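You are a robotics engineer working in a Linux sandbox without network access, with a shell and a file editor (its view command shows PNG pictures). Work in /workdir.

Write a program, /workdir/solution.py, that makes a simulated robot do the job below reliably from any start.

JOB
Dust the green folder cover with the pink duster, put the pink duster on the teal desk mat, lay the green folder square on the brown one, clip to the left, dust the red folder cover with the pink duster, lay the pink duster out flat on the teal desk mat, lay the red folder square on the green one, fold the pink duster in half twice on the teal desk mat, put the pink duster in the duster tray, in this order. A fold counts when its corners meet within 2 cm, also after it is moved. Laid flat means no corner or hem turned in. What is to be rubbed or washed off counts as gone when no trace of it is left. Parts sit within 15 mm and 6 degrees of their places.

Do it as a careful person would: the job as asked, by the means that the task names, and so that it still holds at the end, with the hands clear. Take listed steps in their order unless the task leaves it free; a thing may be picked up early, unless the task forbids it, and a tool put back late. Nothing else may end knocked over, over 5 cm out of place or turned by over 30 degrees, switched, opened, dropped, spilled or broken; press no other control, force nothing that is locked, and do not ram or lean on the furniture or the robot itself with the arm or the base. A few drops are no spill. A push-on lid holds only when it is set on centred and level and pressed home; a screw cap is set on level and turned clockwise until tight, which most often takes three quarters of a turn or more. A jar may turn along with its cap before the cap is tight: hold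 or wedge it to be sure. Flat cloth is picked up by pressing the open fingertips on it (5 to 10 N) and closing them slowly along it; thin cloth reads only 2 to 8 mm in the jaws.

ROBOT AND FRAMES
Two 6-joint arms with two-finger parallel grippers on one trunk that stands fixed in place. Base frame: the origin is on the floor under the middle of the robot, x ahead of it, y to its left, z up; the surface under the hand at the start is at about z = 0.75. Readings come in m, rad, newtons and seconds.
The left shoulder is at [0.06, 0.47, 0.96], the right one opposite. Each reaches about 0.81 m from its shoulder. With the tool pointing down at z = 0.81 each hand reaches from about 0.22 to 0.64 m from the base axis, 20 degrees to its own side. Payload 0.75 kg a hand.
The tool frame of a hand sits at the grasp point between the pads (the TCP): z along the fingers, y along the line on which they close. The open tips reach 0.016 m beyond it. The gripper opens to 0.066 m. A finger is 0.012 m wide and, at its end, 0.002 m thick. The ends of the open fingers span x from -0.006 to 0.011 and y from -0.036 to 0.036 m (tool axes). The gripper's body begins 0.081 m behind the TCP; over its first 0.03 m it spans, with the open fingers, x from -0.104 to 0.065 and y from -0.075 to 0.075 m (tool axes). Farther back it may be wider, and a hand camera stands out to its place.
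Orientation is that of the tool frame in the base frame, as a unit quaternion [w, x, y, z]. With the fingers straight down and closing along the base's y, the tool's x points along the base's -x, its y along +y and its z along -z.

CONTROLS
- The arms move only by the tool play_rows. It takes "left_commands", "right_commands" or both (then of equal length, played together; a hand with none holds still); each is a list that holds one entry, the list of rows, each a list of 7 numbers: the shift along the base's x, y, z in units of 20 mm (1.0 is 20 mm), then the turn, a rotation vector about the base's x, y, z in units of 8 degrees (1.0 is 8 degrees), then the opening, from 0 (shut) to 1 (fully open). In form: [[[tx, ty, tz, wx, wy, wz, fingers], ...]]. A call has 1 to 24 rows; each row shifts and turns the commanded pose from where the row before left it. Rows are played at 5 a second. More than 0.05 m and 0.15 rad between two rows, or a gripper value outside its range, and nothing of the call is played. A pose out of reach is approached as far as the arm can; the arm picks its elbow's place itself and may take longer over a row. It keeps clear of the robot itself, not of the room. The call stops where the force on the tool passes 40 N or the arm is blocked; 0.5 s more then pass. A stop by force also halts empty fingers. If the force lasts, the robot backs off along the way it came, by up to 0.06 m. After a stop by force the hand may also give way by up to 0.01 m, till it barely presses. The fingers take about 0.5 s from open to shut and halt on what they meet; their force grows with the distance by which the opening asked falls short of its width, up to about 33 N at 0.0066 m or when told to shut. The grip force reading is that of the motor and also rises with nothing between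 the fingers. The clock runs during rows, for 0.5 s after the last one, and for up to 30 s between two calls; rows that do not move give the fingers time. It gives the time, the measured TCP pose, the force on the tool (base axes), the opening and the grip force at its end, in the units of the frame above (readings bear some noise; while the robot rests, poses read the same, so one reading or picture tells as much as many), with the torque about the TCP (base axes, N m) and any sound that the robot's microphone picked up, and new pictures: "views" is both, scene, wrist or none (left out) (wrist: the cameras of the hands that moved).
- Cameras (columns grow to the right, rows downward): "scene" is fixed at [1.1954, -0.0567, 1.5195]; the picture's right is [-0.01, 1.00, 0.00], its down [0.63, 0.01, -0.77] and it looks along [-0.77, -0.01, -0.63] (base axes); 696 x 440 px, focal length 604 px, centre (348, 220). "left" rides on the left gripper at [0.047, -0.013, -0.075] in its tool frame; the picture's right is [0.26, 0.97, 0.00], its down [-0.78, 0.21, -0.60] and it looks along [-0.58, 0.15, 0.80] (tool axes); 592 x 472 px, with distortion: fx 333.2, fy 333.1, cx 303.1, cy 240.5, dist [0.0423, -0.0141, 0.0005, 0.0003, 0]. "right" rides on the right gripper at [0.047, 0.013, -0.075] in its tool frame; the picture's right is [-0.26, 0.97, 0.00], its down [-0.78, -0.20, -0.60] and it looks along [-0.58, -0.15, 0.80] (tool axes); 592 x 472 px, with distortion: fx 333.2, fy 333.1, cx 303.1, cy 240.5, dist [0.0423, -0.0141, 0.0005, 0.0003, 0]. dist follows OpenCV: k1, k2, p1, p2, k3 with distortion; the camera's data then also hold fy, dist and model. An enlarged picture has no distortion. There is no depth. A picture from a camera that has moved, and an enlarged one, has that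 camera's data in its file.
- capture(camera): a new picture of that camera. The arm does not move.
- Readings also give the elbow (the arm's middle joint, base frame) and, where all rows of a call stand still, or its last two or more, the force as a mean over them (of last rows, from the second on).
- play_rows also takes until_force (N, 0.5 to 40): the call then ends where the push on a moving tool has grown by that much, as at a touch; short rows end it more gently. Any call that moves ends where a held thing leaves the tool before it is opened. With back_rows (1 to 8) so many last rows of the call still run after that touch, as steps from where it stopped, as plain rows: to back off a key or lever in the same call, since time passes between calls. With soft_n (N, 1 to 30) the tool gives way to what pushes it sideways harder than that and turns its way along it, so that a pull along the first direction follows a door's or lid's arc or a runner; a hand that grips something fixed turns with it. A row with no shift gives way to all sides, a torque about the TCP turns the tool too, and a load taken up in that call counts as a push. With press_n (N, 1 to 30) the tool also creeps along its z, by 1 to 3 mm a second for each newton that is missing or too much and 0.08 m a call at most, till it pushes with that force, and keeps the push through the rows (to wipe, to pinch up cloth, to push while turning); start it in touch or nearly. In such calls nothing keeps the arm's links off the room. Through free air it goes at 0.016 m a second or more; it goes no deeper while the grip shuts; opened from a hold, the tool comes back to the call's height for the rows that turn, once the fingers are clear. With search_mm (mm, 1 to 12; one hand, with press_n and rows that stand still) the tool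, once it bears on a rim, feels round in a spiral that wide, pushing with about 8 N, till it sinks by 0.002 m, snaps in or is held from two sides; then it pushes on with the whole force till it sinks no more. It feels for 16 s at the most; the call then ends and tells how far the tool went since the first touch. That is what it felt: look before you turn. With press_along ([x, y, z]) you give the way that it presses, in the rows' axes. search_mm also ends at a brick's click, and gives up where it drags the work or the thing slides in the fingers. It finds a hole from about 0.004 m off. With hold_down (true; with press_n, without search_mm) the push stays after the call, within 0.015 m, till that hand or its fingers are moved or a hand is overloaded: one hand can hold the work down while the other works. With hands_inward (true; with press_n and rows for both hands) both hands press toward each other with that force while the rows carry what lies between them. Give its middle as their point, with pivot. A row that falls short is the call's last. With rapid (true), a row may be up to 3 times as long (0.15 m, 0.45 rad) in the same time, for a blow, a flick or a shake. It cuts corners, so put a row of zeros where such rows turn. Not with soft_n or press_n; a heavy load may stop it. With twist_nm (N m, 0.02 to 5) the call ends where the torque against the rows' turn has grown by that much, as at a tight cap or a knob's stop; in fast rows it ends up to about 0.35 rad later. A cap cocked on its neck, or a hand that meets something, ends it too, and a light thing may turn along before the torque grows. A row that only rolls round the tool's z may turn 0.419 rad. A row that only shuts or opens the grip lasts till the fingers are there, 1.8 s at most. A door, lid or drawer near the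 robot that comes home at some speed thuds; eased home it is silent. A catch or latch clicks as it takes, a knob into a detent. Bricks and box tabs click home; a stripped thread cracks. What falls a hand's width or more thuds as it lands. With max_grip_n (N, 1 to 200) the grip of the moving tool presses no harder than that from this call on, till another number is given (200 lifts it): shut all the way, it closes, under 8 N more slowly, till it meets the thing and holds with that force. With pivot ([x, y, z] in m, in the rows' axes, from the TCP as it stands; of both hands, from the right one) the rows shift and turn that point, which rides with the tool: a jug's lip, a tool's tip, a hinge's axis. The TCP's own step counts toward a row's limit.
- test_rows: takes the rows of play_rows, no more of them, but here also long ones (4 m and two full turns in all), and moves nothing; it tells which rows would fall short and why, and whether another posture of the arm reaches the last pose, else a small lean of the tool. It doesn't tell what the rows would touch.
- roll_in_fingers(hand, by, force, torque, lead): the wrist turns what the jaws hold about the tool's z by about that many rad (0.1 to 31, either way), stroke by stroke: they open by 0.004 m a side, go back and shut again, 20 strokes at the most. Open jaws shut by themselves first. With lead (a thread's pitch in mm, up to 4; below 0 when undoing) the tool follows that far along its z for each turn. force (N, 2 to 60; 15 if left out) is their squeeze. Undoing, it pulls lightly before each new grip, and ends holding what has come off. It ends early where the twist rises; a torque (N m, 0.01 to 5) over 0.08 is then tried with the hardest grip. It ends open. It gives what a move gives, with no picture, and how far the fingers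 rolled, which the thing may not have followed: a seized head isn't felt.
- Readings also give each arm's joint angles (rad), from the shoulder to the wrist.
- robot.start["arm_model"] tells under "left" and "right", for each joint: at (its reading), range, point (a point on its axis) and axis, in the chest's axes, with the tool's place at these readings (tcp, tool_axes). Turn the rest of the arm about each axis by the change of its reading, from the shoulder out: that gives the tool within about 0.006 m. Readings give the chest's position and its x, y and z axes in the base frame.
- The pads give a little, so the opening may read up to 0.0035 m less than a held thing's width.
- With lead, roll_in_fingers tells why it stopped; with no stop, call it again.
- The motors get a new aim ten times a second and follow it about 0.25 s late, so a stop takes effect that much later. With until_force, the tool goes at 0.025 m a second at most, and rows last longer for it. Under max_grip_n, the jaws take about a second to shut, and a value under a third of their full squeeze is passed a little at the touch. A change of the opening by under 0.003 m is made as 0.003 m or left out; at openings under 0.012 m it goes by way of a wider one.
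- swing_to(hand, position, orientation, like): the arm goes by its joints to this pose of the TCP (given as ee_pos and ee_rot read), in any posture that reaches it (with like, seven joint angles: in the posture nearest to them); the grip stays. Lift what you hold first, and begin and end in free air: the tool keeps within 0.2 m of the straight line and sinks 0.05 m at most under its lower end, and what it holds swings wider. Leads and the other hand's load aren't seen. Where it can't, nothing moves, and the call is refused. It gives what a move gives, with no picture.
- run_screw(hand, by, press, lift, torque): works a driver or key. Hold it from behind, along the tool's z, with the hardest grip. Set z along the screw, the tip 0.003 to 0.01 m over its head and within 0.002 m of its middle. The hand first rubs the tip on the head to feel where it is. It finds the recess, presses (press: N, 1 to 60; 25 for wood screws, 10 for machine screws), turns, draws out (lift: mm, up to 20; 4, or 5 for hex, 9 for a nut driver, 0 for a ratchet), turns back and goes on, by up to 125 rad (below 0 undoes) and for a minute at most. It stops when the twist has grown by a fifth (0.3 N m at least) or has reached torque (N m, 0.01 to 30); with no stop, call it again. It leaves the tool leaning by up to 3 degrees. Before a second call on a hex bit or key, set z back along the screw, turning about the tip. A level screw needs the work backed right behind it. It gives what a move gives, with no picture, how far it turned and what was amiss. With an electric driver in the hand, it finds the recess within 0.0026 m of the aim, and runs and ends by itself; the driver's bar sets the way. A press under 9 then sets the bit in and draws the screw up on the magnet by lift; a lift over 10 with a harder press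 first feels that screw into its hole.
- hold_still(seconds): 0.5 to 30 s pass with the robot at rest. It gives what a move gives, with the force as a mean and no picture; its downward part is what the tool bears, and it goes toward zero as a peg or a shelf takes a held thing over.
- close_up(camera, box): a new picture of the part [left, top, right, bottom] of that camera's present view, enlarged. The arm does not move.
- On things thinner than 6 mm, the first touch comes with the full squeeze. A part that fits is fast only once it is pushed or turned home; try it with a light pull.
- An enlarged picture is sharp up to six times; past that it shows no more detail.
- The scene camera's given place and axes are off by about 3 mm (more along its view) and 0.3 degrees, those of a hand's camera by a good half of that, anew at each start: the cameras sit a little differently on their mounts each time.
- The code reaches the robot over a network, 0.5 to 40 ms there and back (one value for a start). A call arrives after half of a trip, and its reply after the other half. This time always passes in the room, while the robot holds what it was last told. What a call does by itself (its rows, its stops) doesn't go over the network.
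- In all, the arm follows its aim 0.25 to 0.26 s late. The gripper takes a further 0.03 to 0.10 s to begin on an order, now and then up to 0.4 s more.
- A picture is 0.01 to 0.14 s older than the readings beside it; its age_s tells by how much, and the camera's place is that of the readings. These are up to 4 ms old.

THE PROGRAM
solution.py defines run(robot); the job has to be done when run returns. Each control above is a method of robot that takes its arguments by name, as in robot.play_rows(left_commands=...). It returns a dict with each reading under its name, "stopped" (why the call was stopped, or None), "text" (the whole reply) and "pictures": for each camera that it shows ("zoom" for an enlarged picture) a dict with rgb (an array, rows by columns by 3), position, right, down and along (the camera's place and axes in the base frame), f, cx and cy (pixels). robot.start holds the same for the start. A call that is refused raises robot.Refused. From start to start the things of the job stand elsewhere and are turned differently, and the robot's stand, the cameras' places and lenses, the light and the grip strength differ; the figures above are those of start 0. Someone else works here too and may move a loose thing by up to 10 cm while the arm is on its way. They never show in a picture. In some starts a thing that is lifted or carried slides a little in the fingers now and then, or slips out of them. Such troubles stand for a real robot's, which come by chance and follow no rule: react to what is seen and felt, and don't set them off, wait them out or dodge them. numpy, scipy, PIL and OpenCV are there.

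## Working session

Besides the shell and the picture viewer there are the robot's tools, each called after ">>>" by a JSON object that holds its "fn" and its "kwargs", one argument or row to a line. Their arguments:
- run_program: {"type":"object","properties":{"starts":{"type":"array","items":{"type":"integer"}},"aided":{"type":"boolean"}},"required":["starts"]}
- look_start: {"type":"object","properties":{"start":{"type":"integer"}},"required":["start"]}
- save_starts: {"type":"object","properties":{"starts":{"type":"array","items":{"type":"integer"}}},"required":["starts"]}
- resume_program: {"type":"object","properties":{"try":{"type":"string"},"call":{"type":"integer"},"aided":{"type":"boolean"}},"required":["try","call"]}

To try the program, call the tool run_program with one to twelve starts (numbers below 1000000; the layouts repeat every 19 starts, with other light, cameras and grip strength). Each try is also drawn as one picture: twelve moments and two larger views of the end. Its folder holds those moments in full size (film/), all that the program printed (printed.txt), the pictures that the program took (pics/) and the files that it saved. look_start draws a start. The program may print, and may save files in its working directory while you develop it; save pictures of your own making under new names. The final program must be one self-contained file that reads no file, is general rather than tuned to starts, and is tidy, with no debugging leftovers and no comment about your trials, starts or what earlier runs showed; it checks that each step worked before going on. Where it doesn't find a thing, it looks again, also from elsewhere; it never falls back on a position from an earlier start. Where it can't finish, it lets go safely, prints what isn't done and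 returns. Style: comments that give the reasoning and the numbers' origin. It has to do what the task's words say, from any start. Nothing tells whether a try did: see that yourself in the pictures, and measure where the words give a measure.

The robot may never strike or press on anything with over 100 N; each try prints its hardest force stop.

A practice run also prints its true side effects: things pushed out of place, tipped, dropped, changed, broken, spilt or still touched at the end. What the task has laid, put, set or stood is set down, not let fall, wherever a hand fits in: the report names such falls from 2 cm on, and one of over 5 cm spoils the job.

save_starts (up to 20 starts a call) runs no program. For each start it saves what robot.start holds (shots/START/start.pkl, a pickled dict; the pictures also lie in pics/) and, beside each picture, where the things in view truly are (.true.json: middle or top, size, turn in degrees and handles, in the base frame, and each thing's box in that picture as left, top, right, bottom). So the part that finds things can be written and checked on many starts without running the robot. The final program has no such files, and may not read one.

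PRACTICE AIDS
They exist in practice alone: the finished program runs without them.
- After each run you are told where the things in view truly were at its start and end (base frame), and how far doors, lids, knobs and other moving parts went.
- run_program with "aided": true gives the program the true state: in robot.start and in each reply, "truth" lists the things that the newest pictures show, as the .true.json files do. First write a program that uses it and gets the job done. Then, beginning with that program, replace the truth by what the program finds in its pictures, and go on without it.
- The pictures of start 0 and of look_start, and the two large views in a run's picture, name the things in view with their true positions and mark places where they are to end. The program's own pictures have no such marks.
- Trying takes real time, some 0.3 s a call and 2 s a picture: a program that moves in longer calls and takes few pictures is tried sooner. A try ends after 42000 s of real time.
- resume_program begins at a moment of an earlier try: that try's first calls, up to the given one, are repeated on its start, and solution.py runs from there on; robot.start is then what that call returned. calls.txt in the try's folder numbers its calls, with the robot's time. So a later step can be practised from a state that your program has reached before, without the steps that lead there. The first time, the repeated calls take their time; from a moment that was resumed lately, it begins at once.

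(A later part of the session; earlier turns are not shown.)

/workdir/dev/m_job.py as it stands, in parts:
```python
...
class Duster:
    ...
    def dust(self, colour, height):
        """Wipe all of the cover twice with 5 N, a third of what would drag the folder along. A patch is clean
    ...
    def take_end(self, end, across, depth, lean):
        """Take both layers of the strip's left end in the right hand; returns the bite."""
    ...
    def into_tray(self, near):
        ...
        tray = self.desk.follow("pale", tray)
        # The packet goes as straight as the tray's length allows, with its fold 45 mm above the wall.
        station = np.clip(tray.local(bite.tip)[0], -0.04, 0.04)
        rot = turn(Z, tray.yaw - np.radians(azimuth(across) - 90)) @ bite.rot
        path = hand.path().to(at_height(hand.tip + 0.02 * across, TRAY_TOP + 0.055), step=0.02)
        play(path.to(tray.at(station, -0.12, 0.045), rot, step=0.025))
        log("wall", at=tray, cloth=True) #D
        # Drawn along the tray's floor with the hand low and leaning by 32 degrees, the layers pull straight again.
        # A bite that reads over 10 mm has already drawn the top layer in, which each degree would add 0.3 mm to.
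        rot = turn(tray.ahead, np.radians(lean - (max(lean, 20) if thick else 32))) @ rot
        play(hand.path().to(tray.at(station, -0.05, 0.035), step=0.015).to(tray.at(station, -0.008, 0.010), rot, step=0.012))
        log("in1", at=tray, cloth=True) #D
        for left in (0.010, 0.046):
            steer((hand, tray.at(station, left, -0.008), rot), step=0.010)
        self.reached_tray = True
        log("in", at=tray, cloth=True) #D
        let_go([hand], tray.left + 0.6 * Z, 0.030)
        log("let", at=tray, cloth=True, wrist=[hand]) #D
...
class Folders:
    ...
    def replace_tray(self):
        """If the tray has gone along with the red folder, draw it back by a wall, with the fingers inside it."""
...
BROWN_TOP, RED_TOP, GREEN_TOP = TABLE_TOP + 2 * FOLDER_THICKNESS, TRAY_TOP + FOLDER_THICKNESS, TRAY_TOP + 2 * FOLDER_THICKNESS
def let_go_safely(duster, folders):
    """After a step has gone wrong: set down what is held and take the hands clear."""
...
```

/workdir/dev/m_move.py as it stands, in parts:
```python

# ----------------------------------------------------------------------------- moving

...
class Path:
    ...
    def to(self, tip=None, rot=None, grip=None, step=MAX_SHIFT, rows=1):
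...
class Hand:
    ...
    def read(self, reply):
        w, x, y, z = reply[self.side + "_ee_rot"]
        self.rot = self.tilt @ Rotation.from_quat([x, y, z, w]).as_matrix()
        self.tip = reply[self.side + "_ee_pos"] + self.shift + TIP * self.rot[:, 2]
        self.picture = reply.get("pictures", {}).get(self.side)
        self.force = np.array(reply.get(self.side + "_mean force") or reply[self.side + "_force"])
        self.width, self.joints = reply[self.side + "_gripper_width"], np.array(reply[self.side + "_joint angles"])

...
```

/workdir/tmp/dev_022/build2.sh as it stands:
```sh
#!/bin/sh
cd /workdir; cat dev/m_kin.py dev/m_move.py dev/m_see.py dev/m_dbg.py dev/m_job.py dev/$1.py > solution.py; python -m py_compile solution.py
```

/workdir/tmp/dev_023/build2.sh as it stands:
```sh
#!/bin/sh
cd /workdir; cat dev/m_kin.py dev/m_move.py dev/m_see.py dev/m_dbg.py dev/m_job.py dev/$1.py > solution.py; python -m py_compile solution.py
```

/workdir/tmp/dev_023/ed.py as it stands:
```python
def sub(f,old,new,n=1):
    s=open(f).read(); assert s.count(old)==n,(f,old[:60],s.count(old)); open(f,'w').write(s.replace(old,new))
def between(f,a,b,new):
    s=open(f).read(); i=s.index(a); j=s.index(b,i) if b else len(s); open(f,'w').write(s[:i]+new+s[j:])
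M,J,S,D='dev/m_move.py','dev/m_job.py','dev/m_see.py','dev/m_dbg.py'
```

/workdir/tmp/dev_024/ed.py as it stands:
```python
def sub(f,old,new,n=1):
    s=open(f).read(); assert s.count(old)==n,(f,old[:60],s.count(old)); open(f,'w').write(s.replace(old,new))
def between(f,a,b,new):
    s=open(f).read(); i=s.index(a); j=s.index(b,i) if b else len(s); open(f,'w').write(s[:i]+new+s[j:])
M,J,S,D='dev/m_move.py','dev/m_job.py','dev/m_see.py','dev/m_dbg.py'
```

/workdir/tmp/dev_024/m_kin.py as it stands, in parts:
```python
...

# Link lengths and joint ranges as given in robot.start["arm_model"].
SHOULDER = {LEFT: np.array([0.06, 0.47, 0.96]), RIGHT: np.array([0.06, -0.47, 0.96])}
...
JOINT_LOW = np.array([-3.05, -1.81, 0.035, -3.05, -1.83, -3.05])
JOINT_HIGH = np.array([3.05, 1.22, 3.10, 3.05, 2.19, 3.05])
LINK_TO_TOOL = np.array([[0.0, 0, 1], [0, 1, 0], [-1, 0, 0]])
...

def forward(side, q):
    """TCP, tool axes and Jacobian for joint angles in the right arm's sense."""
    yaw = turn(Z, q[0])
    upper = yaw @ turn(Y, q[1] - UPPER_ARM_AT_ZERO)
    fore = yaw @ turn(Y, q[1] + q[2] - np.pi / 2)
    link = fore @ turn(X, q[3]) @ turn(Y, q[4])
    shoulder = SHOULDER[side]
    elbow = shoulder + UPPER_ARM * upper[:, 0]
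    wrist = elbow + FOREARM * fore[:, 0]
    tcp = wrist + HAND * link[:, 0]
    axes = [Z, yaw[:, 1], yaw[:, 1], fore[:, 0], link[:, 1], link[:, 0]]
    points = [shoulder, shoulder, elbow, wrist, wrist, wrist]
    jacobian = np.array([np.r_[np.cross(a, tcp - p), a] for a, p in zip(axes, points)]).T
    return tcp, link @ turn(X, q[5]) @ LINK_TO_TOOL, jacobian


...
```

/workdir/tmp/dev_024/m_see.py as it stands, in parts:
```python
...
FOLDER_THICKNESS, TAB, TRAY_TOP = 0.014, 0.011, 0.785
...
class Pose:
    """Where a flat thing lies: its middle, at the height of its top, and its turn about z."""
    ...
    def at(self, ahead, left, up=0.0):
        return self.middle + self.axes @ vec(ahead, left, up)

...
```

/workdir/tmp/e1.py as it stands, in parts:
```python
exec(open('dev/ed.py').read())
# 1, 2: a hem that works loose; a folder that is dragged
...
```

```bash
cd /workdir && cat dev/m_see.py; cat dev/fake.py
```

```text
# ----------------------------------------------------------------------------- seeing

# Sizes (length along x, width along y) and heights of the things of the job, in m.
TABLE_TOP, MAT_TOP, CLOTH_TOP = 0.750, 0.754, 0.759
MAT_SIZE, FOLDER_SIZE, TRAY_SIZE = (0.33, 0.37), (0.365, 0.233), (0.29, 0.225)
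FOLDER_THICKNESS, TAB, TRAY_TOP = 0.014, 0.011, 0.785
MAT_COLOUR = vec(69, 117, 111)          # in neutral light
DESK = (0.12, 0.90, -0.90, 0.55)        # the part of the desk that is searched: x and y ranges


class Pose:
    """Where a flat thing lies: its middle, at the height of its top, and its turn about z."""

    def __init__(self, x, y, z, yaw):
        self.middle, self.yaw = vec(x, y, z), yaw
        self.axes = turn(Z, yaw)
        self.ahead, self.left = self.axes[:, 0], self.axes[:, 1]

    def at(self, ahead, left, up=0.0):
        return self.middle + self.axes @ vec(ahead, left, up)

    def local(self, point):
        return (point - self.middle) @ self.axes

    def moved(self, x, y, yaw=0.0, z=0.0):
        return Pose(*(self.middle + vec(x, y, z)), self.yaw + yaw)


class View:
    """A picture with its camera; tells where points of the base frame lie in it."""

    def __init__(self, picture, gain=1.0, hand=None):
        self.hand = hand
        self.rgb = np.float32(picture["rgb"] * np.asarray(gain))
        self.position = np.array(picture["position"], float)
        self.axes = np.array([picture["right"], picture["down"], picture["along"]], float)
        self.focal = vec(picture["f"], picture.get("fy", picture["f"]))
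        self.centre = vec(picture["cx"], picture["cy"])
        self.dist = np.array(picture.get("dist", np.zeros(5)), float)

    def corrected(self, rotation=np.eye(3), about=np.zeros(3), shift=np.zeros(3)):
        """The same picture from a camera turned about a point and shifted."""
        view = copy.copy(self)
        view.position = about + rotation @ (self.position - about) + shift
        view.axes = self.axes @ rotation.T
        return view

    def pixels(self, points):
        local = (np.asarray(points) - self.position) @ self.axes.T
        flat = local[..., :2] / np.maximum(local[..., 2:], 1e-3)
        square = np.minimum((flat**2).sum(-1, keepdims=True), 2.5)
        # The tangential terms shift a point by under half a pixel and are left out.
        return flat * (1 + self.dist[0] * square + self.dist[1] * square**2) * self.focal + self.centre - 0.5

    def sample(self, image, points):
        """Values of a picture-sized array at the points; NaN outside the picture."""
        uv = self.pixels(points)
        return ndimage.map_coordinates(image, [uv[..., 1], uv[..., 0]], order=1, cval=np.nan, output=np.float32)

    def box(self, points, margin=6):
        uv = self.pixels(points)
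        size = self.rgb.shape[1::-1]
        low = np.clip(uv.min(0) - margin, 0, np.subtract(size, 40))
        high = np.clip(uv.max(0) + margin, low + 40, size)
        return [int(v) for v in (*low, *high)]


def ramp(value, low, high):
    return np.clip((value - low) / (high - low), 0, 1)


def likeness(view, colour):
    """How much each pixel has the colour, 0 to 1. Ratios of channels stand up to exposure and shade;
    the limits lie midway between the ratios of the things that have to be told apart."""
    r, g, b = np.moveaxis(cv2.GaussianBlur(view.rgb, (0, 0), 0.8) + 8, -1, 0)
    green_red, green_blue = np.log(g / r), np.log(g / b)
    if colour == "teal":
        return ramp(green_red, 0.13, 0.36) * ramp(green_blue, 0.42, 0.28)
    if colour == "green":
        return ramp(green_red, 0.20, 0.45) * ramp(green_blue, 0.22, 0.34)
    if colour == "red":
        return ramp(-green_red, 0.55, 0.75) * ramp(green_blue, 0.45, 0.30) * ramp(r, 45, 70)
    if colour == "brown":
        return ramp(-green_red, 0.14, 0.24) * ramp(-green_red, 0.75, 0.60) * ramp(green_blue, 0.22, 0.34) * ramp(r, 70, 95)
    pale = ramp(np.minimum(r, b), 72, 108) * ramp(green_red, 0.30, 0.15) * ramp(green_blue, 0.34, 0.22)
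    return pale * ramp(-green_red, 0.05, 0.11) * ramp(green_blue, 0.10, 0.04) if colour == "pink" else pale


def colour_gain(view, mat):
    """Factors for red, green and blue that take out a camera's cast, from the rim of the mat."""
    rim = mat.middle + (MAT_OUTLINE[0] - 0.008 * MAT_OUTLINE[1]) @ mat.axes.T
    rim = rim[view.sample(likeness(view, "teal"), rim) > 0.8]
    if len(rim) < 10:
        return 1.0
    return MAT_COLOUR / [np.median(view.sample(view.rgb[..., channel], rim)) for channel in range(3)]


class Plan:
    """A level grid in the base frame, to look at a picture from above."""

    def __init__(self, pose, x0, x1, y0, y1, cell):
        self.cell = cell
        ahead, left = np.meshgrid(np.arange(x0, x1, cell), np.arange(y0, y1, cell), indexing="ij")
        self.local = np.stack([ahead, left, np.zeros_like(left)], -1)
        self.points = pose.middle + self.local @ pose.axes.T

    @classmethod
    def of_desk(cls, height, cell=0.004):
        return cls(Pose(0, 0, height, 0), *DESK, cell)


def largest_patch(mask):
    labels, count = ndimage.label(mask)
    return labels == 1 + np.bincount(labels.ravel())[1:].argmax() if count else mask


def outline(corners, spacing=0.008):
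    """Points along a counter-clockwise polygon, with their outward normals."""
    corners = np.array([(*corner, 0.0) for corner in corners])
    points, normals = [], []
    for a, b in zip(corners, np.roll(corners, -1, 0)):
        count = max(1, int(np.linalg.norm(b - a) / spacing))
        points += [a + (b - a) * (i + 0.5) / count for i in range(count)]
        normals += [np.cross(unit(b - a), Z)] * count
    return np.array(points), np.array(normals)


def rectangle(length, width):
    return [(length / 2, -width / 2), (length / 2, width / 2), (-length / 2, width / 2), (-length / 2, -width / 2)]


MAT_OUTLINE = outline(rectangle(*MAT_SIZE))
TRAY_OUTLINE = outline(rectangle(*TRAY_SIZE))
FOLDER_CORNERS = rectangle(*FOLDER_SIZE)[:3] + [
    (-FOLDER_SIZE[0] / 2, -FOLDER_SIZE[1] / 2 - TAB), (-0.008, -FOLDER_SIZE[1] / 2 - TAB), (0.002, -FOLDER_SIZE[1] / 2)]
FOLDER_OUTLINE = outline(FOLDER_CORNERS)


def silhouette(view, pose, shape, thickness, stretch=(0, 0)):
    """A thing's outline in the base frame; on sides that face the camera it runs along the thing's foot."""
    points, normals = pose.middle + shape[0] * (1 + vec(*stretch, 0)) @ pose.axes.T, shape[1] @ pose.axes.T
    return points - thickness * Z * (((view.position - points) * normals).sum(1, keepdims=True) > 0), normals


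def edge_contrast(view, image, pose, shape, gap, thickness):
    """Mean of inside less outside along a thing's silhouette; it peaks at the thing's true pose."""
    points, normals = silhouette(view, pose, shape, thickness)
    offsets = gap * vec(0.2, 0.6, 1.0)[:, None, None] * normals
    values = view.sample(image, np.array([points - offsets, points + offsets]))
    return np.nan_to_num(values[0] - values[1]).mean()


def climb(score, start, steps, gaps):
    """Maximise score(parameters, gap) by pattern search; the steps shrink with the gap."""
    best = np.array(start, float)
    for gap in gaps:
        value = score(best, gap)
        for scale in (0.6, 0.3, 0.12):
            for _ in range(25):
                moves = np.diag(steps) * gap * scale
                trials = np.r_[best + moves, best - moves]
                values = np.array([score(trial, gap) for trial in trials])
                # Moving along all rising axes at once gets along ridges that no single axis follows.
                slope = values[:len(best)] - values[len(best):]
                joint = best + slope / (np.abs(slope).max() + 1e-12) @ moves
                trials, values = np.r_[trials, [joint]], np.r_[values, score(joint, gap)]
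                if values.max() <= value + 1e-6:
                    break
                best, value = trials[values.argmax()], values.max()
    return best, value


def fit_pose(view, image, guess, shape, thickness, gaps=(0.016, 0.008, 0.004)):
    def score(change, gap):
        return edge_contrast(view, image, guess.moved(*change), shape, gap, thickness)

    change, value = climb(score, np.zeros(3), (1, 1, 6), gaps)
    return guess.moved(*change), value


def search_pose(view, image, height, size, shape, thickness, turns=range(-45, 46, 3)):
    """Try the thing's outline all over the desk, then refine the best places."""
    plan = Plan.of_desk(height - thickness / 2)
    seen = view.sample(image, plan.points)
    known, seen = np.isfinite(seen).astype(np.float32), np.nan_to_num(seen)
    found = []
    for yaw in np.radians(turns):
        window = Plan(Pose(0, 0, 0, -yaw), -0.24, 0.2401, -0.24, 0.2401, plan.cell).points
        outside = np.maximum(np.abs(window[..., 0]) - size[0] / 2, np.abs(window[..., 1]) - size[1] / 2)
        kernel = np.where(np.abs(outside) < 0.018, -np.sign(outside), 0).astype(np.float32)
        match = cv2.filter2D(seen - 0.5 * known, -1, kernel, borderType=cv2.BORDER_CONSTANT)
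        found.append((match.max(), Pose(*plan.points.reshape(-1, 3)[match.argmax(), :2], height, yaw)))
    found.sort(key=lambda entry: -entry[0])
    return max((fit_pose(view, image, pose, shape, thickness) for _, pose in found[:3]), key=lambda entry: entry[1])


# The open fingers as the right hand's camera sees them (pixels); the left hand's are their mirror image.
FINGERS = ([(0, 285), (190, 192), (205, 225), (155, 472), (0, 472)], [(405, 128), (606, 135), (606, 472), (580, 472), (405, 170)])


def without_fingers(image, side):
    if side is None:
        return image
    mask = np.zeros(image.shape, np.uint8)
    for finger in map(np.array, FINGERS):
        cv2.fillPoly(mask, [(finger if side == RIGHT else (606, 0) + finger * (-1, 1)).astype(np.int32)], 1)
    return np.where(cv2.dilate(mask, np.ones((25, 25), np.uint8)), np.nan, image)


def find_edges(image, view, points, normals, reach):
    """For each outline point, the pixel along its normal where the image falls off most steeply."""
    uv = view.pixels(points)
    along = view.pixels(points + 0.001 * np.cross(Z, normals)) - uv
    across = along[:, ::-1] * (1, -1) / (np.linalg.norm(along, axis=1, keepdims=True) + 1e-12)
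    across *= np.sign((across * (view.pixels(points + 0.001 * normals) - uv)).sum(1, keepdims=True))
    steps = np.arange(-reach - 3, reach + 4.0)
    line = uv[:, None] + steps[None, :, None] * across[:, None]
    profile = ndimage.map_coordinates(image, [line[..., 1], line[..., 0]], order=1, cval=np.nan)
    fall = np.nan_to_num(sum(profile[:, i:i - 6] - profile[:, 6 - i:len(steps) - i] for i in range(3))) / 3
    steps = steps[3:-3]
    best = (fall - 0.002 * np.abs(steps)).argmax(1)
    found = (fall[np.arange(len(best)), best] > 0.45) & ((points - view.position) @ view.axes[2] > 0.03)
    weight = np.where(np.abs(steps - steps[best][:, None]) <= 2, np.maximum(fall - 0.3, 0), 0)
    offset = (weight * steps).sum(1) / (weight.sum(1) + 1e-9)
    return found, (uv + offset[:, None] * across)[found], across[found]


def fit_edges(model, image, doubt, reaches):
    """Parameters that bring an outline onto the edges in a picture, and which of its points then lie on one.
    model(parameters) gives the view, the points and their normals; doubt is how far each parameter may be
    from zero, and settles what the edges leave open. The edges are sought within ever fewer pixels."""
    change = np.zeros(len(doubt))
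    for reach in reaches:
        found, edges, across = find_edges(image, *model(change), reach)

        def misfit(change):
            view, points, _ = model(change)
            return np.r_[((view.pixels(points[found]) - edges) * across).sum(1) / 2, change / doubt]

        fit = optimize.least_squares(misfit, change, loss="soft_l1" if reach > 6 else "cauchy", x_scale=doubt)
        change = fit.x
    found[found] = np.abs(fit.fun[:-len(doubt)]) < 0.75
    return change, found


def fit_camera(view, image, pose, shape, thickness, about, doubt, reach=45):
    """Turn about a point and shift of a camera that make it see a thing where that is,
    and the number of outline points that agree."""
    def model(change):
        return view.corrected(turn(change[3:], 1), about, change[:3]), *silhouette(view, pose, shape, thickness)

    change, found = fit_edges(model, image, np.repeat(doubt, 3), [r for r in (70, 45, 30, 16, 8, 5, 4) if r <= reach])
    return turn(change[3:], 1), change[:3], found.sum()


def fit_camera_to_mat(view, mat, about, doubt):
    return fit_camera(view, without_fingers(likeness(view, "teal"), view.hand), mat, MAT_OUTLINE, MAT_TOP - TABLE_TOP, about, doubt)


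def fit_camera_to_folder(view, colour, folder, about, doubt, reach):
    """From close by and from the side, the lower cover shows beside the top one, but in its shade."""
    image = without_fingers(likeness(view, colour), view.hand)
    brightness = cv2.GaussianBlur(view.rgb, (0, 0), 0.8).max(-1)
    on_cover = brightness[np.nan_to_num(image) > 0.9]
    image = image * ramp(brightness / (np.percentile(on_cover, 70) if len(on_cover) else 128), 0.42, 0.66)
    return fit_camera(view, image, folder, outline(FOLDER_CORNERS, 0.003), 0.0, about, doubt, reach)


def refine_pose(view, image, pose, shape, thickness, tilt_doubt):
    """The pose from the edges alone, and the share of the outline that is seen. The size may be off by
    the percent that the camera's place makes of it, and the camera may be tilted by about tilt_doubt."""
    def model(change):
        tilted = view.corrected(turn(vec(*change[5:], 0), 1), view.position)
        return tilted, *silhouette(view, pose.moved(*change[:3]), shape, thickness, change[3:5])

    change, found = fit_edges(model, image, vec(0.03, 0.03, 0.1, 0.006, 0.006, tilt_doubt, tilt_doubt), (20, 12, 7, 4))
    return pose.moved(*change[:3]), found.mean()


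def lit_face(view, image, pose, size):
    """The likeness of a thing without its shaded sides, which have two thirds of its top's brightness."""
    brightness = cv2.GaussianBlur(view.rgb, (0, 0), 0.8).max(-1)
    inside = Plan(pose, -0.4 * size[0], 0.4 * size[0], -0.4 * size[1], 0.4 * size[1], 0.01).points
    seen = view.sample(brightness, inside)[view.sample(image, inside) > 0.5]
    share = brightness / (np.median(seen) if len(seen) else 128)
    return image * ramp(share, 0.66, 0.86) * ramp(share, 1.45, 1.25)


def spine_zone(view, pose):
    """The pixels around a folder's spine."""
    corners = [pose.at(u * FOLDER_SIZE[0] / 2, FOLDER_SIZE[1] / 2 + v, -w) for u in (-1, 1) for v in (-0.012, 0.03) for w in (0, FOLDER_THICKNESS)]
    hull = cv2.convexHull(np.clip(view.pixels(corners), -1e4, 1e4).astype(np.int32))
    return cv2.fillConvexPoly(np.zeros(view.rgb.shape[:2], np.uint8), hull, 1) > 0


def find_hem(view, image, point, outward, reach, thickness):
    """How far outward of the point the cloth ends, along 16 mm of its edge, and how clearly (0 to 1).
    The point is at the height of the cloth's top; an edge that faces the camera shows its foot."""
    point = point - thickness * Z * ((view.position - point) @ outward > 0)
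    steps = np.arange(-reach - 0.004, reach + 0.004, 0.0005)
    grid = point + steps[:, None, None] * outward + np.linspace(-0.008, 0.008, 9)[:, None] * np.cross(Z, outward)
    fall = np.nan_to_num(np.correlate(view.sample(image, grid).mean(1), np.repeat([1, -1], 8) / 8))
    best = fall.argmax()
    return steps[best + 8] - 0.00025, fall[best]


def find_corner(view, image, guess, first, second, thickness=0.006, reach=0.03):
    """The corner of the cloth whose edges face those two ways, or None if it is not near the guess."""
    corner, clarity = guess, []
    for outward, other, inset, within in ((first, second, reach + 0.005, reach), (second, first, 0.014, reach),
                                          (first, second, 0.014, 0.010), (second, first, 0.012, 0.006)):
        offset, fall = find_hem(view, image, corner - inset * other, outward, within, thickness)
        corner = corner + offset * outward
        clarity.append(fall)
    return corner if min(clarity[2:]) > 0.35 else None
# dry run of solution.py against a kinematic stand-in, only to catch coding errors and reach problems
import sys,pickle,json,os,glob,numpy as np
from scipy.spatial.transform import Rotation as Ro
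sys.path.insert(0,'/workdir'); os.makedirs('/tmp/fake',exist_ok=True); os.chdir('/tmp/fake')
for f in glob.glob('*'): os.remove(f)
class Fake:
    class Refused(Exception): pass
    def __init__(s,n):
        s.start=pickle.load(open(f'/workdir/shots/{n}/start.pkl','rb')); s.start['truth']=sum([json.load(open(f'/workdir/shots/{n}/pics/000_{c}.true.json'))['things'] for c in('scene','left','right')],[])
        s.start['truth']+=[dict(name='duster tray',centre=list(np.array([t for t in s.start['truth'] if t['name']=='green folder' and 'centre' in t][0]['centre'])+[0,.012,0]),yaw=-90,tilt=0)]
        s.r=dict(s.start); s.r.update(stopped=None,text='')
    def play_rows(s,left_commands=None,right_commands=None,**o):
        for h,c in(('left',left_commands),('right',right_commands)):
            if not c: continue
            assert 1<=len(c[0])<=24; json.dumps(c)
            for row in c[0]:
                row=np.array(row); assert np.isfinite(row).all() and np.linalg.norm(row[:3])<=2.5 and np.linalg.norm(row[3:6])*np.radians(8)<=.15,(h,row,np.linalg.norm(row[:3])*.02,np.linalg.norm(row[3:6])*np.radians(8))
                s.r[h+'_ee_pos']=list(s.r[h+'_ee_pos']+row[:3]*.02); q=np.array(s.r[h+'_ee_rot'])
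                s.r[h+'_ee_rot']=list((Ro.from_rotvec(row[3:6]*np.radians(8))*Ro.from_quat(q[[1,2,3,0]])).as_quat()[[3,0,1,2]]); s.r[h+'_gripper_width']=max(row[6]*.066,getattr(s,"minw",.010))
                check(s,h)
        s.r['time_s']+=.5+.2*len((left_commands or right_commands)[0]); return dict(s.r)
    def swing_to(s,hand,position,orientation,like):
        assert len(like)==7; json.dumps([position,orientation,like]); s.r[hand+'_ee_pos']=position; s.r[hand+'_ee_rot']=orientation; return dict(s.r)
    def capture(s,**k): return dict(s.r)
    def hold_still(s,**k): return dict(s.r)
    def close_up(s,**k): return dict(s.r,pictures={'zoom':s.start['pictures'][k['camera']]})
import solution
def check(s,h):
    q=s.r[h+'_ee_rot']; Rm=Ro.from_quat([q[1],q[2],q[3],q[0]]).as_matrix(); p=np.array(s.r[h+'_ee_pos']); j=solution.inverse(h,p,Rm)
    d=np.linalg.norm(p-solution.HAND*Rm[:,2]-solution.SHOULDER[h]); bad=[i for i in range(6) if not solution.JOINT_LOW[i]+.03<j[i]<solution.JOINT_HIGH[i]-.03]
    if d>.597 or bad or abs(j[4])<.3:
        f=sys._getframe(); names=[]
        while f: names.append(f.f_code.co_name); f=f.f_back
        k=(h[0],([n for n in names if (hasattr(solution.Duster,n) or hasattr(solution.Folders,n) or n in('push','park','inspect')) and n!='rub_along']+['?'])[0],'far' if d>.597 else str(bad)); s.bad.setdefault(k,(np.round(p,2).tolist(),np.round(j,1).tolist()))
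for n in sys.argv[1:]:
    f=Fake(int(n)); f.bad={}; solution.run(f); print(n,'t',round(f.r['time_s'])); [print('   ',k,v) for k,v in f.bad.items()]
```

```bash
cd /workdir && cat > tmp/e2.py <<'EOF'
exec(open('dev/ed.py').read())
sub(J,'''        # A bite that reads over 10 mm has already drawn the top layer in, which each degree would add 0.3 mm to.
''','''        # That shifts the top layer by 0.3 mm a degree; a bite that reads over 10 mm has already shifted it that way.
''')
EOF
python tmp/e2.py
cat > dev/final.py <<'EOF'
# builds the tidy program: no debug lines, no kinematics that only the dry run needs
import re,sys
s=''.join(open(f'/workdir/dev/{n}.py').read() for n in('m_kin','m_move','m_see','m_job'))
s='\n'.join(l for l in s.split('\n') if not l.rstrip().endswith('#D'))
i=s.index('def forward(side, q):'); j=s.index('# ----------------------------------------------------------------------------- moving')
s=s[:i]+s[j:]
s='\n'.join(l for l in s.split('\n') if not re.match(r'UPPER_ARM_AT_ZERO|JOINT_LOW|JOINT_HIGH|LINK_TO_TOOL',l))
s=s.replace('# Link lengths and joint ranges as given','# Shoulders and link lengths as given')
s=open('/workdir/dev/header.txt').read()+re.sub(r'\n{4,}','\n\n\n',s).rstrip()+'\n'
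open(sys.argv[1],'w').write(s)
EOF
cat > dev/header.txt <<'EOF'
"""Dust two folders, stack them square, fold the duster twice and put it in its tray, with two soft arms.

Things are found by fitting their outlines in the scene camera's pictures, or in a hand's where that camera does not
show them. The hands' readings are some millimetres and degrees off, so before fine work each hand corrects them by
where its camera sees the desk mat or a folder. Every step checks its result and is tried up to three times.
Lengths are in m and forces in N; "near", "far", "left" and "right" are as the robot sees them.
"""
EOF
python dev/final.py tmp/final.py && python -m py_compile tmp/final.py && wc -l tmp/final.py
sh dev/build2.sh xf && timeout 500 python dev/fake.py 11 2>&1 | cut -c1-200 | tail -40; grep -n "Error" /tmp/fake/trace.txt | head
```

```text
1644 tmp/final.py
  soft dust is left on the green cover
  soft the duster does not lie flat
  soft the green folder is not on the stack
  soft the red folder was not found
  soft the duster does not lie flat
  soft the red folder was not found
  soft the duster does not lie flat
  soft x
  soft x
  soft the red folder was not found
Done.
11 t 1972
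    ('r', 'rub', '[]') ([0.52, 0.15, 0.89], [0.9, 1.1, 0.7, 0.2, 0.2, -0.8])
    ('r', 'hold_aside', '[]') ([0.52, 0.15, 0.91], [0.9, 1.1, 0.7, 0.2, 0.2, -0.8])
    ('r', 'pick', '[]') ([0.49, 0.14, 0.81], [0.9, 1.2, 0.8, 1.6, 0.2, -0.4])
    ('r', 'pick', '[1]') ([0.49, 0.15, 0.8], [0.9, 1.2, 0.8, 2.3, 0.2, -1.0])
    ('r', 'second_fold', '[]') ([0.35, -0.14, 0.93], [0.8, 0.0, 2.2, 0.7, 0.2, 0.2])
    ('r', 'take_end', '[]') ([0.35, -0.13, 0.92], [0.8, 0.1, 2.2, 0.4, 0.3, 0.5])
    ('r', 'lay_over', '[]') ([0.41, -0.03, 0.91], [0.8, 0.4, 1.7, 0.4, 0.3, 0.5])
    ('l', 'into_tray', '[]') ([0.44, -0.17, 0.85], [-1.0, 1.1, 0.9, -0.1, 0.2, -1.0])
    ('l', 'into_tray', '[1]') ([0.45, -0.2, 0.84], [-1.0, 1.2, 0.7, -1.8, 0.0, 0.7])
```

```bash
cd /workdir && cat > dev/xg.py <<'EOF'
def choose(steps,duster,folders):
    def soft(f):
        def g():
            try: f()
            except Failed as e: print('  soft',e); let_go_safely(duster,folders)
        return g
    def loose():
        duster.desk.robot.minw=.0018; duster.dust("green",GREEN_TOP)
    def tray():
        duster.desk.robot.minw=.01; d=duster.desk; k=d.find; folders.tray=Pose(.45,.26,TRAY_TOP,0.)
        L=[Pose(.45,.26,TRAY_TOP,0.),Pose(.45,.21,TRAY_TOP,0.),Pose(.40,.26,TRAY_TOP,0.),Pose(.50,.25,TRAY_TOP,0.1)]
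        d.find=lambda c,h,n=None:L.pop()
        folders.replace_tray(); d.find=k
    def end():
        duster.desk.robot.minw=.009; duster.take_end(duster.desk.mat.at(-.07,.145),Y,.036,16); duster.right.holding=False
    return dict(a=steps["clear the view"],b=steps["find the desk mat"],c=soft(loose),d=soft(lambda:let_go_safely(duster,folders)),e=soft(tray),f=soft(end))
EOF
sh dev/build2.sh xg && timeout 500 python dev/fake.py 11 2>&1 | cut -c1-200 | tail -20; grep -n "^push" /tmp/fake/trace.txt | cut -c1-90 | awk 'NR%1==0' | head -40; grep -c "^pinch" /tmp/fake/trace.txt
sh dev/build2.sh x4
```

```text
The duster is working loose, and is taken anew.
The duster is working loose, and is taken anew.
  soft dust is left on the green cover
Done.
11 t 1481
    ('r', 'rub', '[]') ([0.52, 0.15, 0.89], [0.9, 1.1, 0.7, 0.2, 0.2, -0.8])
    ('r', 'hold_aside', '[]') ([0.52, 0.15, 0.91], [0.9, 1.1, 0.7, 0.2, 0.2, -0.8])
1430:push:1476 t=1381.0 l [390 239 828] e=[0 0 8] ln=0 F=[-1 0 0] w=66.0 g=0  
1431:push:1477 t=1382.1 l [390 239 801] e=[0 0 8] ln=0 F=[-1 0 0] w=66.0 g=0  
1432:push:1478 t=1383.0 l [390 239 791] e=[0 0 8] ln=0 F=[-1 0 0] w=66.0 g=0  
1436:push:1482 t=1386.4 l [390 239 827] e=[0 0 8] ln=0 F=[-1 0 0] w=66.0 g=0  
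1437:push:1483 t=1387.7 l [390 239 787] e=[0 0 8] ln=0 F=[-1 0 0] w=66.0 g=0  
1438:push:1484 t=1388.6 l [382 238 776] e=[0 0 8] ln=0 F=[-1 0 0] w=66.0 g=0  
1439:push:1486 t=1389.5 l [371 237 773] e=[0 0 8] ln=0 F=[-1 0 0] w=66.0 g=0  
1440:push:1489 t=1390.4 l [332 233 773] e=[0 0 8] ln=0 F=[-1 0 0] w=66.0 g=0  
1441:push:1490 t=1391.1 l [328 233 773] e=[0 0 8] ln=0 F=[-1 0 0] w=66.0 g=0  
1442:push:1491 t=1392.8 l [358 236 893] e=[0 0 8] ln=0 F=[-1 0 0] w=66.0 g=0  
1445:push:1476 t=1400.2 l [511 260 828] e=[0 0 8] ln=0 F=[-1 0 0] w=66.0 g=0  
1446:push:1477 t=1401.3 l [511 260 801] e=[0 0 8] ln=0 F=[-1 0 0] w=66.0 g=0  
1447:push:1478 t=1402.2 l [511 260 791] e=[0 0 8] ln=0 F=[-1 0 0] w=66.0 g=0  
1451:push:1482 t=1405.6 l [511 260 827] e=[0 0 8] ln=0 F=[-1 0 0] w=66.0 g=0  
1452:push:1483 t=1406.9 l [511 260 787] e=[0 0 8] ln=0 F=[-1 0 0] w=66.0 g=0  
1453:push:1484 t=1407.8 l [519 260 776] e=[0 0 8] ln=0 F=[-1 0 0] w=66.0 g=0  
1454:push:1486 t=1408.7 l [530 260 773] e=[0 0 8] ln=0 F=[-1 0 0] w=66.0 g=0  
1455:push:1489 t=1409.6 l [570 260 773] e=[0 0 8] ln=0 F=[-1 0 0] w=66.0 g=0  
1456:push:1490 t=1410.3 l [574 260 773] e=[0 0 8] ln=0 F=[-1 0 0] w=66.0 g=0  
1457:push:1491 t=1412.0 l [544 260 893] e=[0 0 8] ln=0 F=[-1 0 0] w=66.0 g=0  
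1460:push:1476 t=1418.6 l [450 288 828] e=[0 0 8] ln=0 F=[-1 0 0] w=66.0 g=0  
1461:push:1477 t=1419.7 l [450 289 801] e=[0 0 8] ln=0 F=[-1 0 0] w=66.0 g=0  
1462:push:1478 t=1420.6 l [450 288 791] e=[0 0 8] ln=0 F=[-1 0 0] w=66.0 g=0  
1466:push:1482 t=1424.0 l [450 289 827] e=[0 0 8] ln=0 F=[-1 0 0] w=66.0 g=0  
1467:push:1483 t=1425.3 l [450 288 787] e=[0 0 8] ln=0 F=[-1 0 0] w=66.0 g=0  
1468:push:1484 t=1426.2 l [450 296 776] e=[0 0 8] ln=0 F=[-1 0 0] w=66.0 g=0  
1469:push:1486 t=1427.1 l [450 308 773] e=[0 0 8] ln=0 F=[-1 0 0] w=66.0 g=0  
1470:push:1489 t=1428.0 l [450 348 773] e=[0 0 8] ln=0 F=[-1 0 0] w=66.0 g=0  
1471:push:1490 t=1428.7 l [450 352 773] e=[0 0 8] ln=0 F=[-1 0 0] w=66.0 g=0  
1472:push:1491 t=1430.4 l [450 322 893] e=[0 0 8] ln=0 F=[-1 0 0] w=66.0 g=0  
105
```

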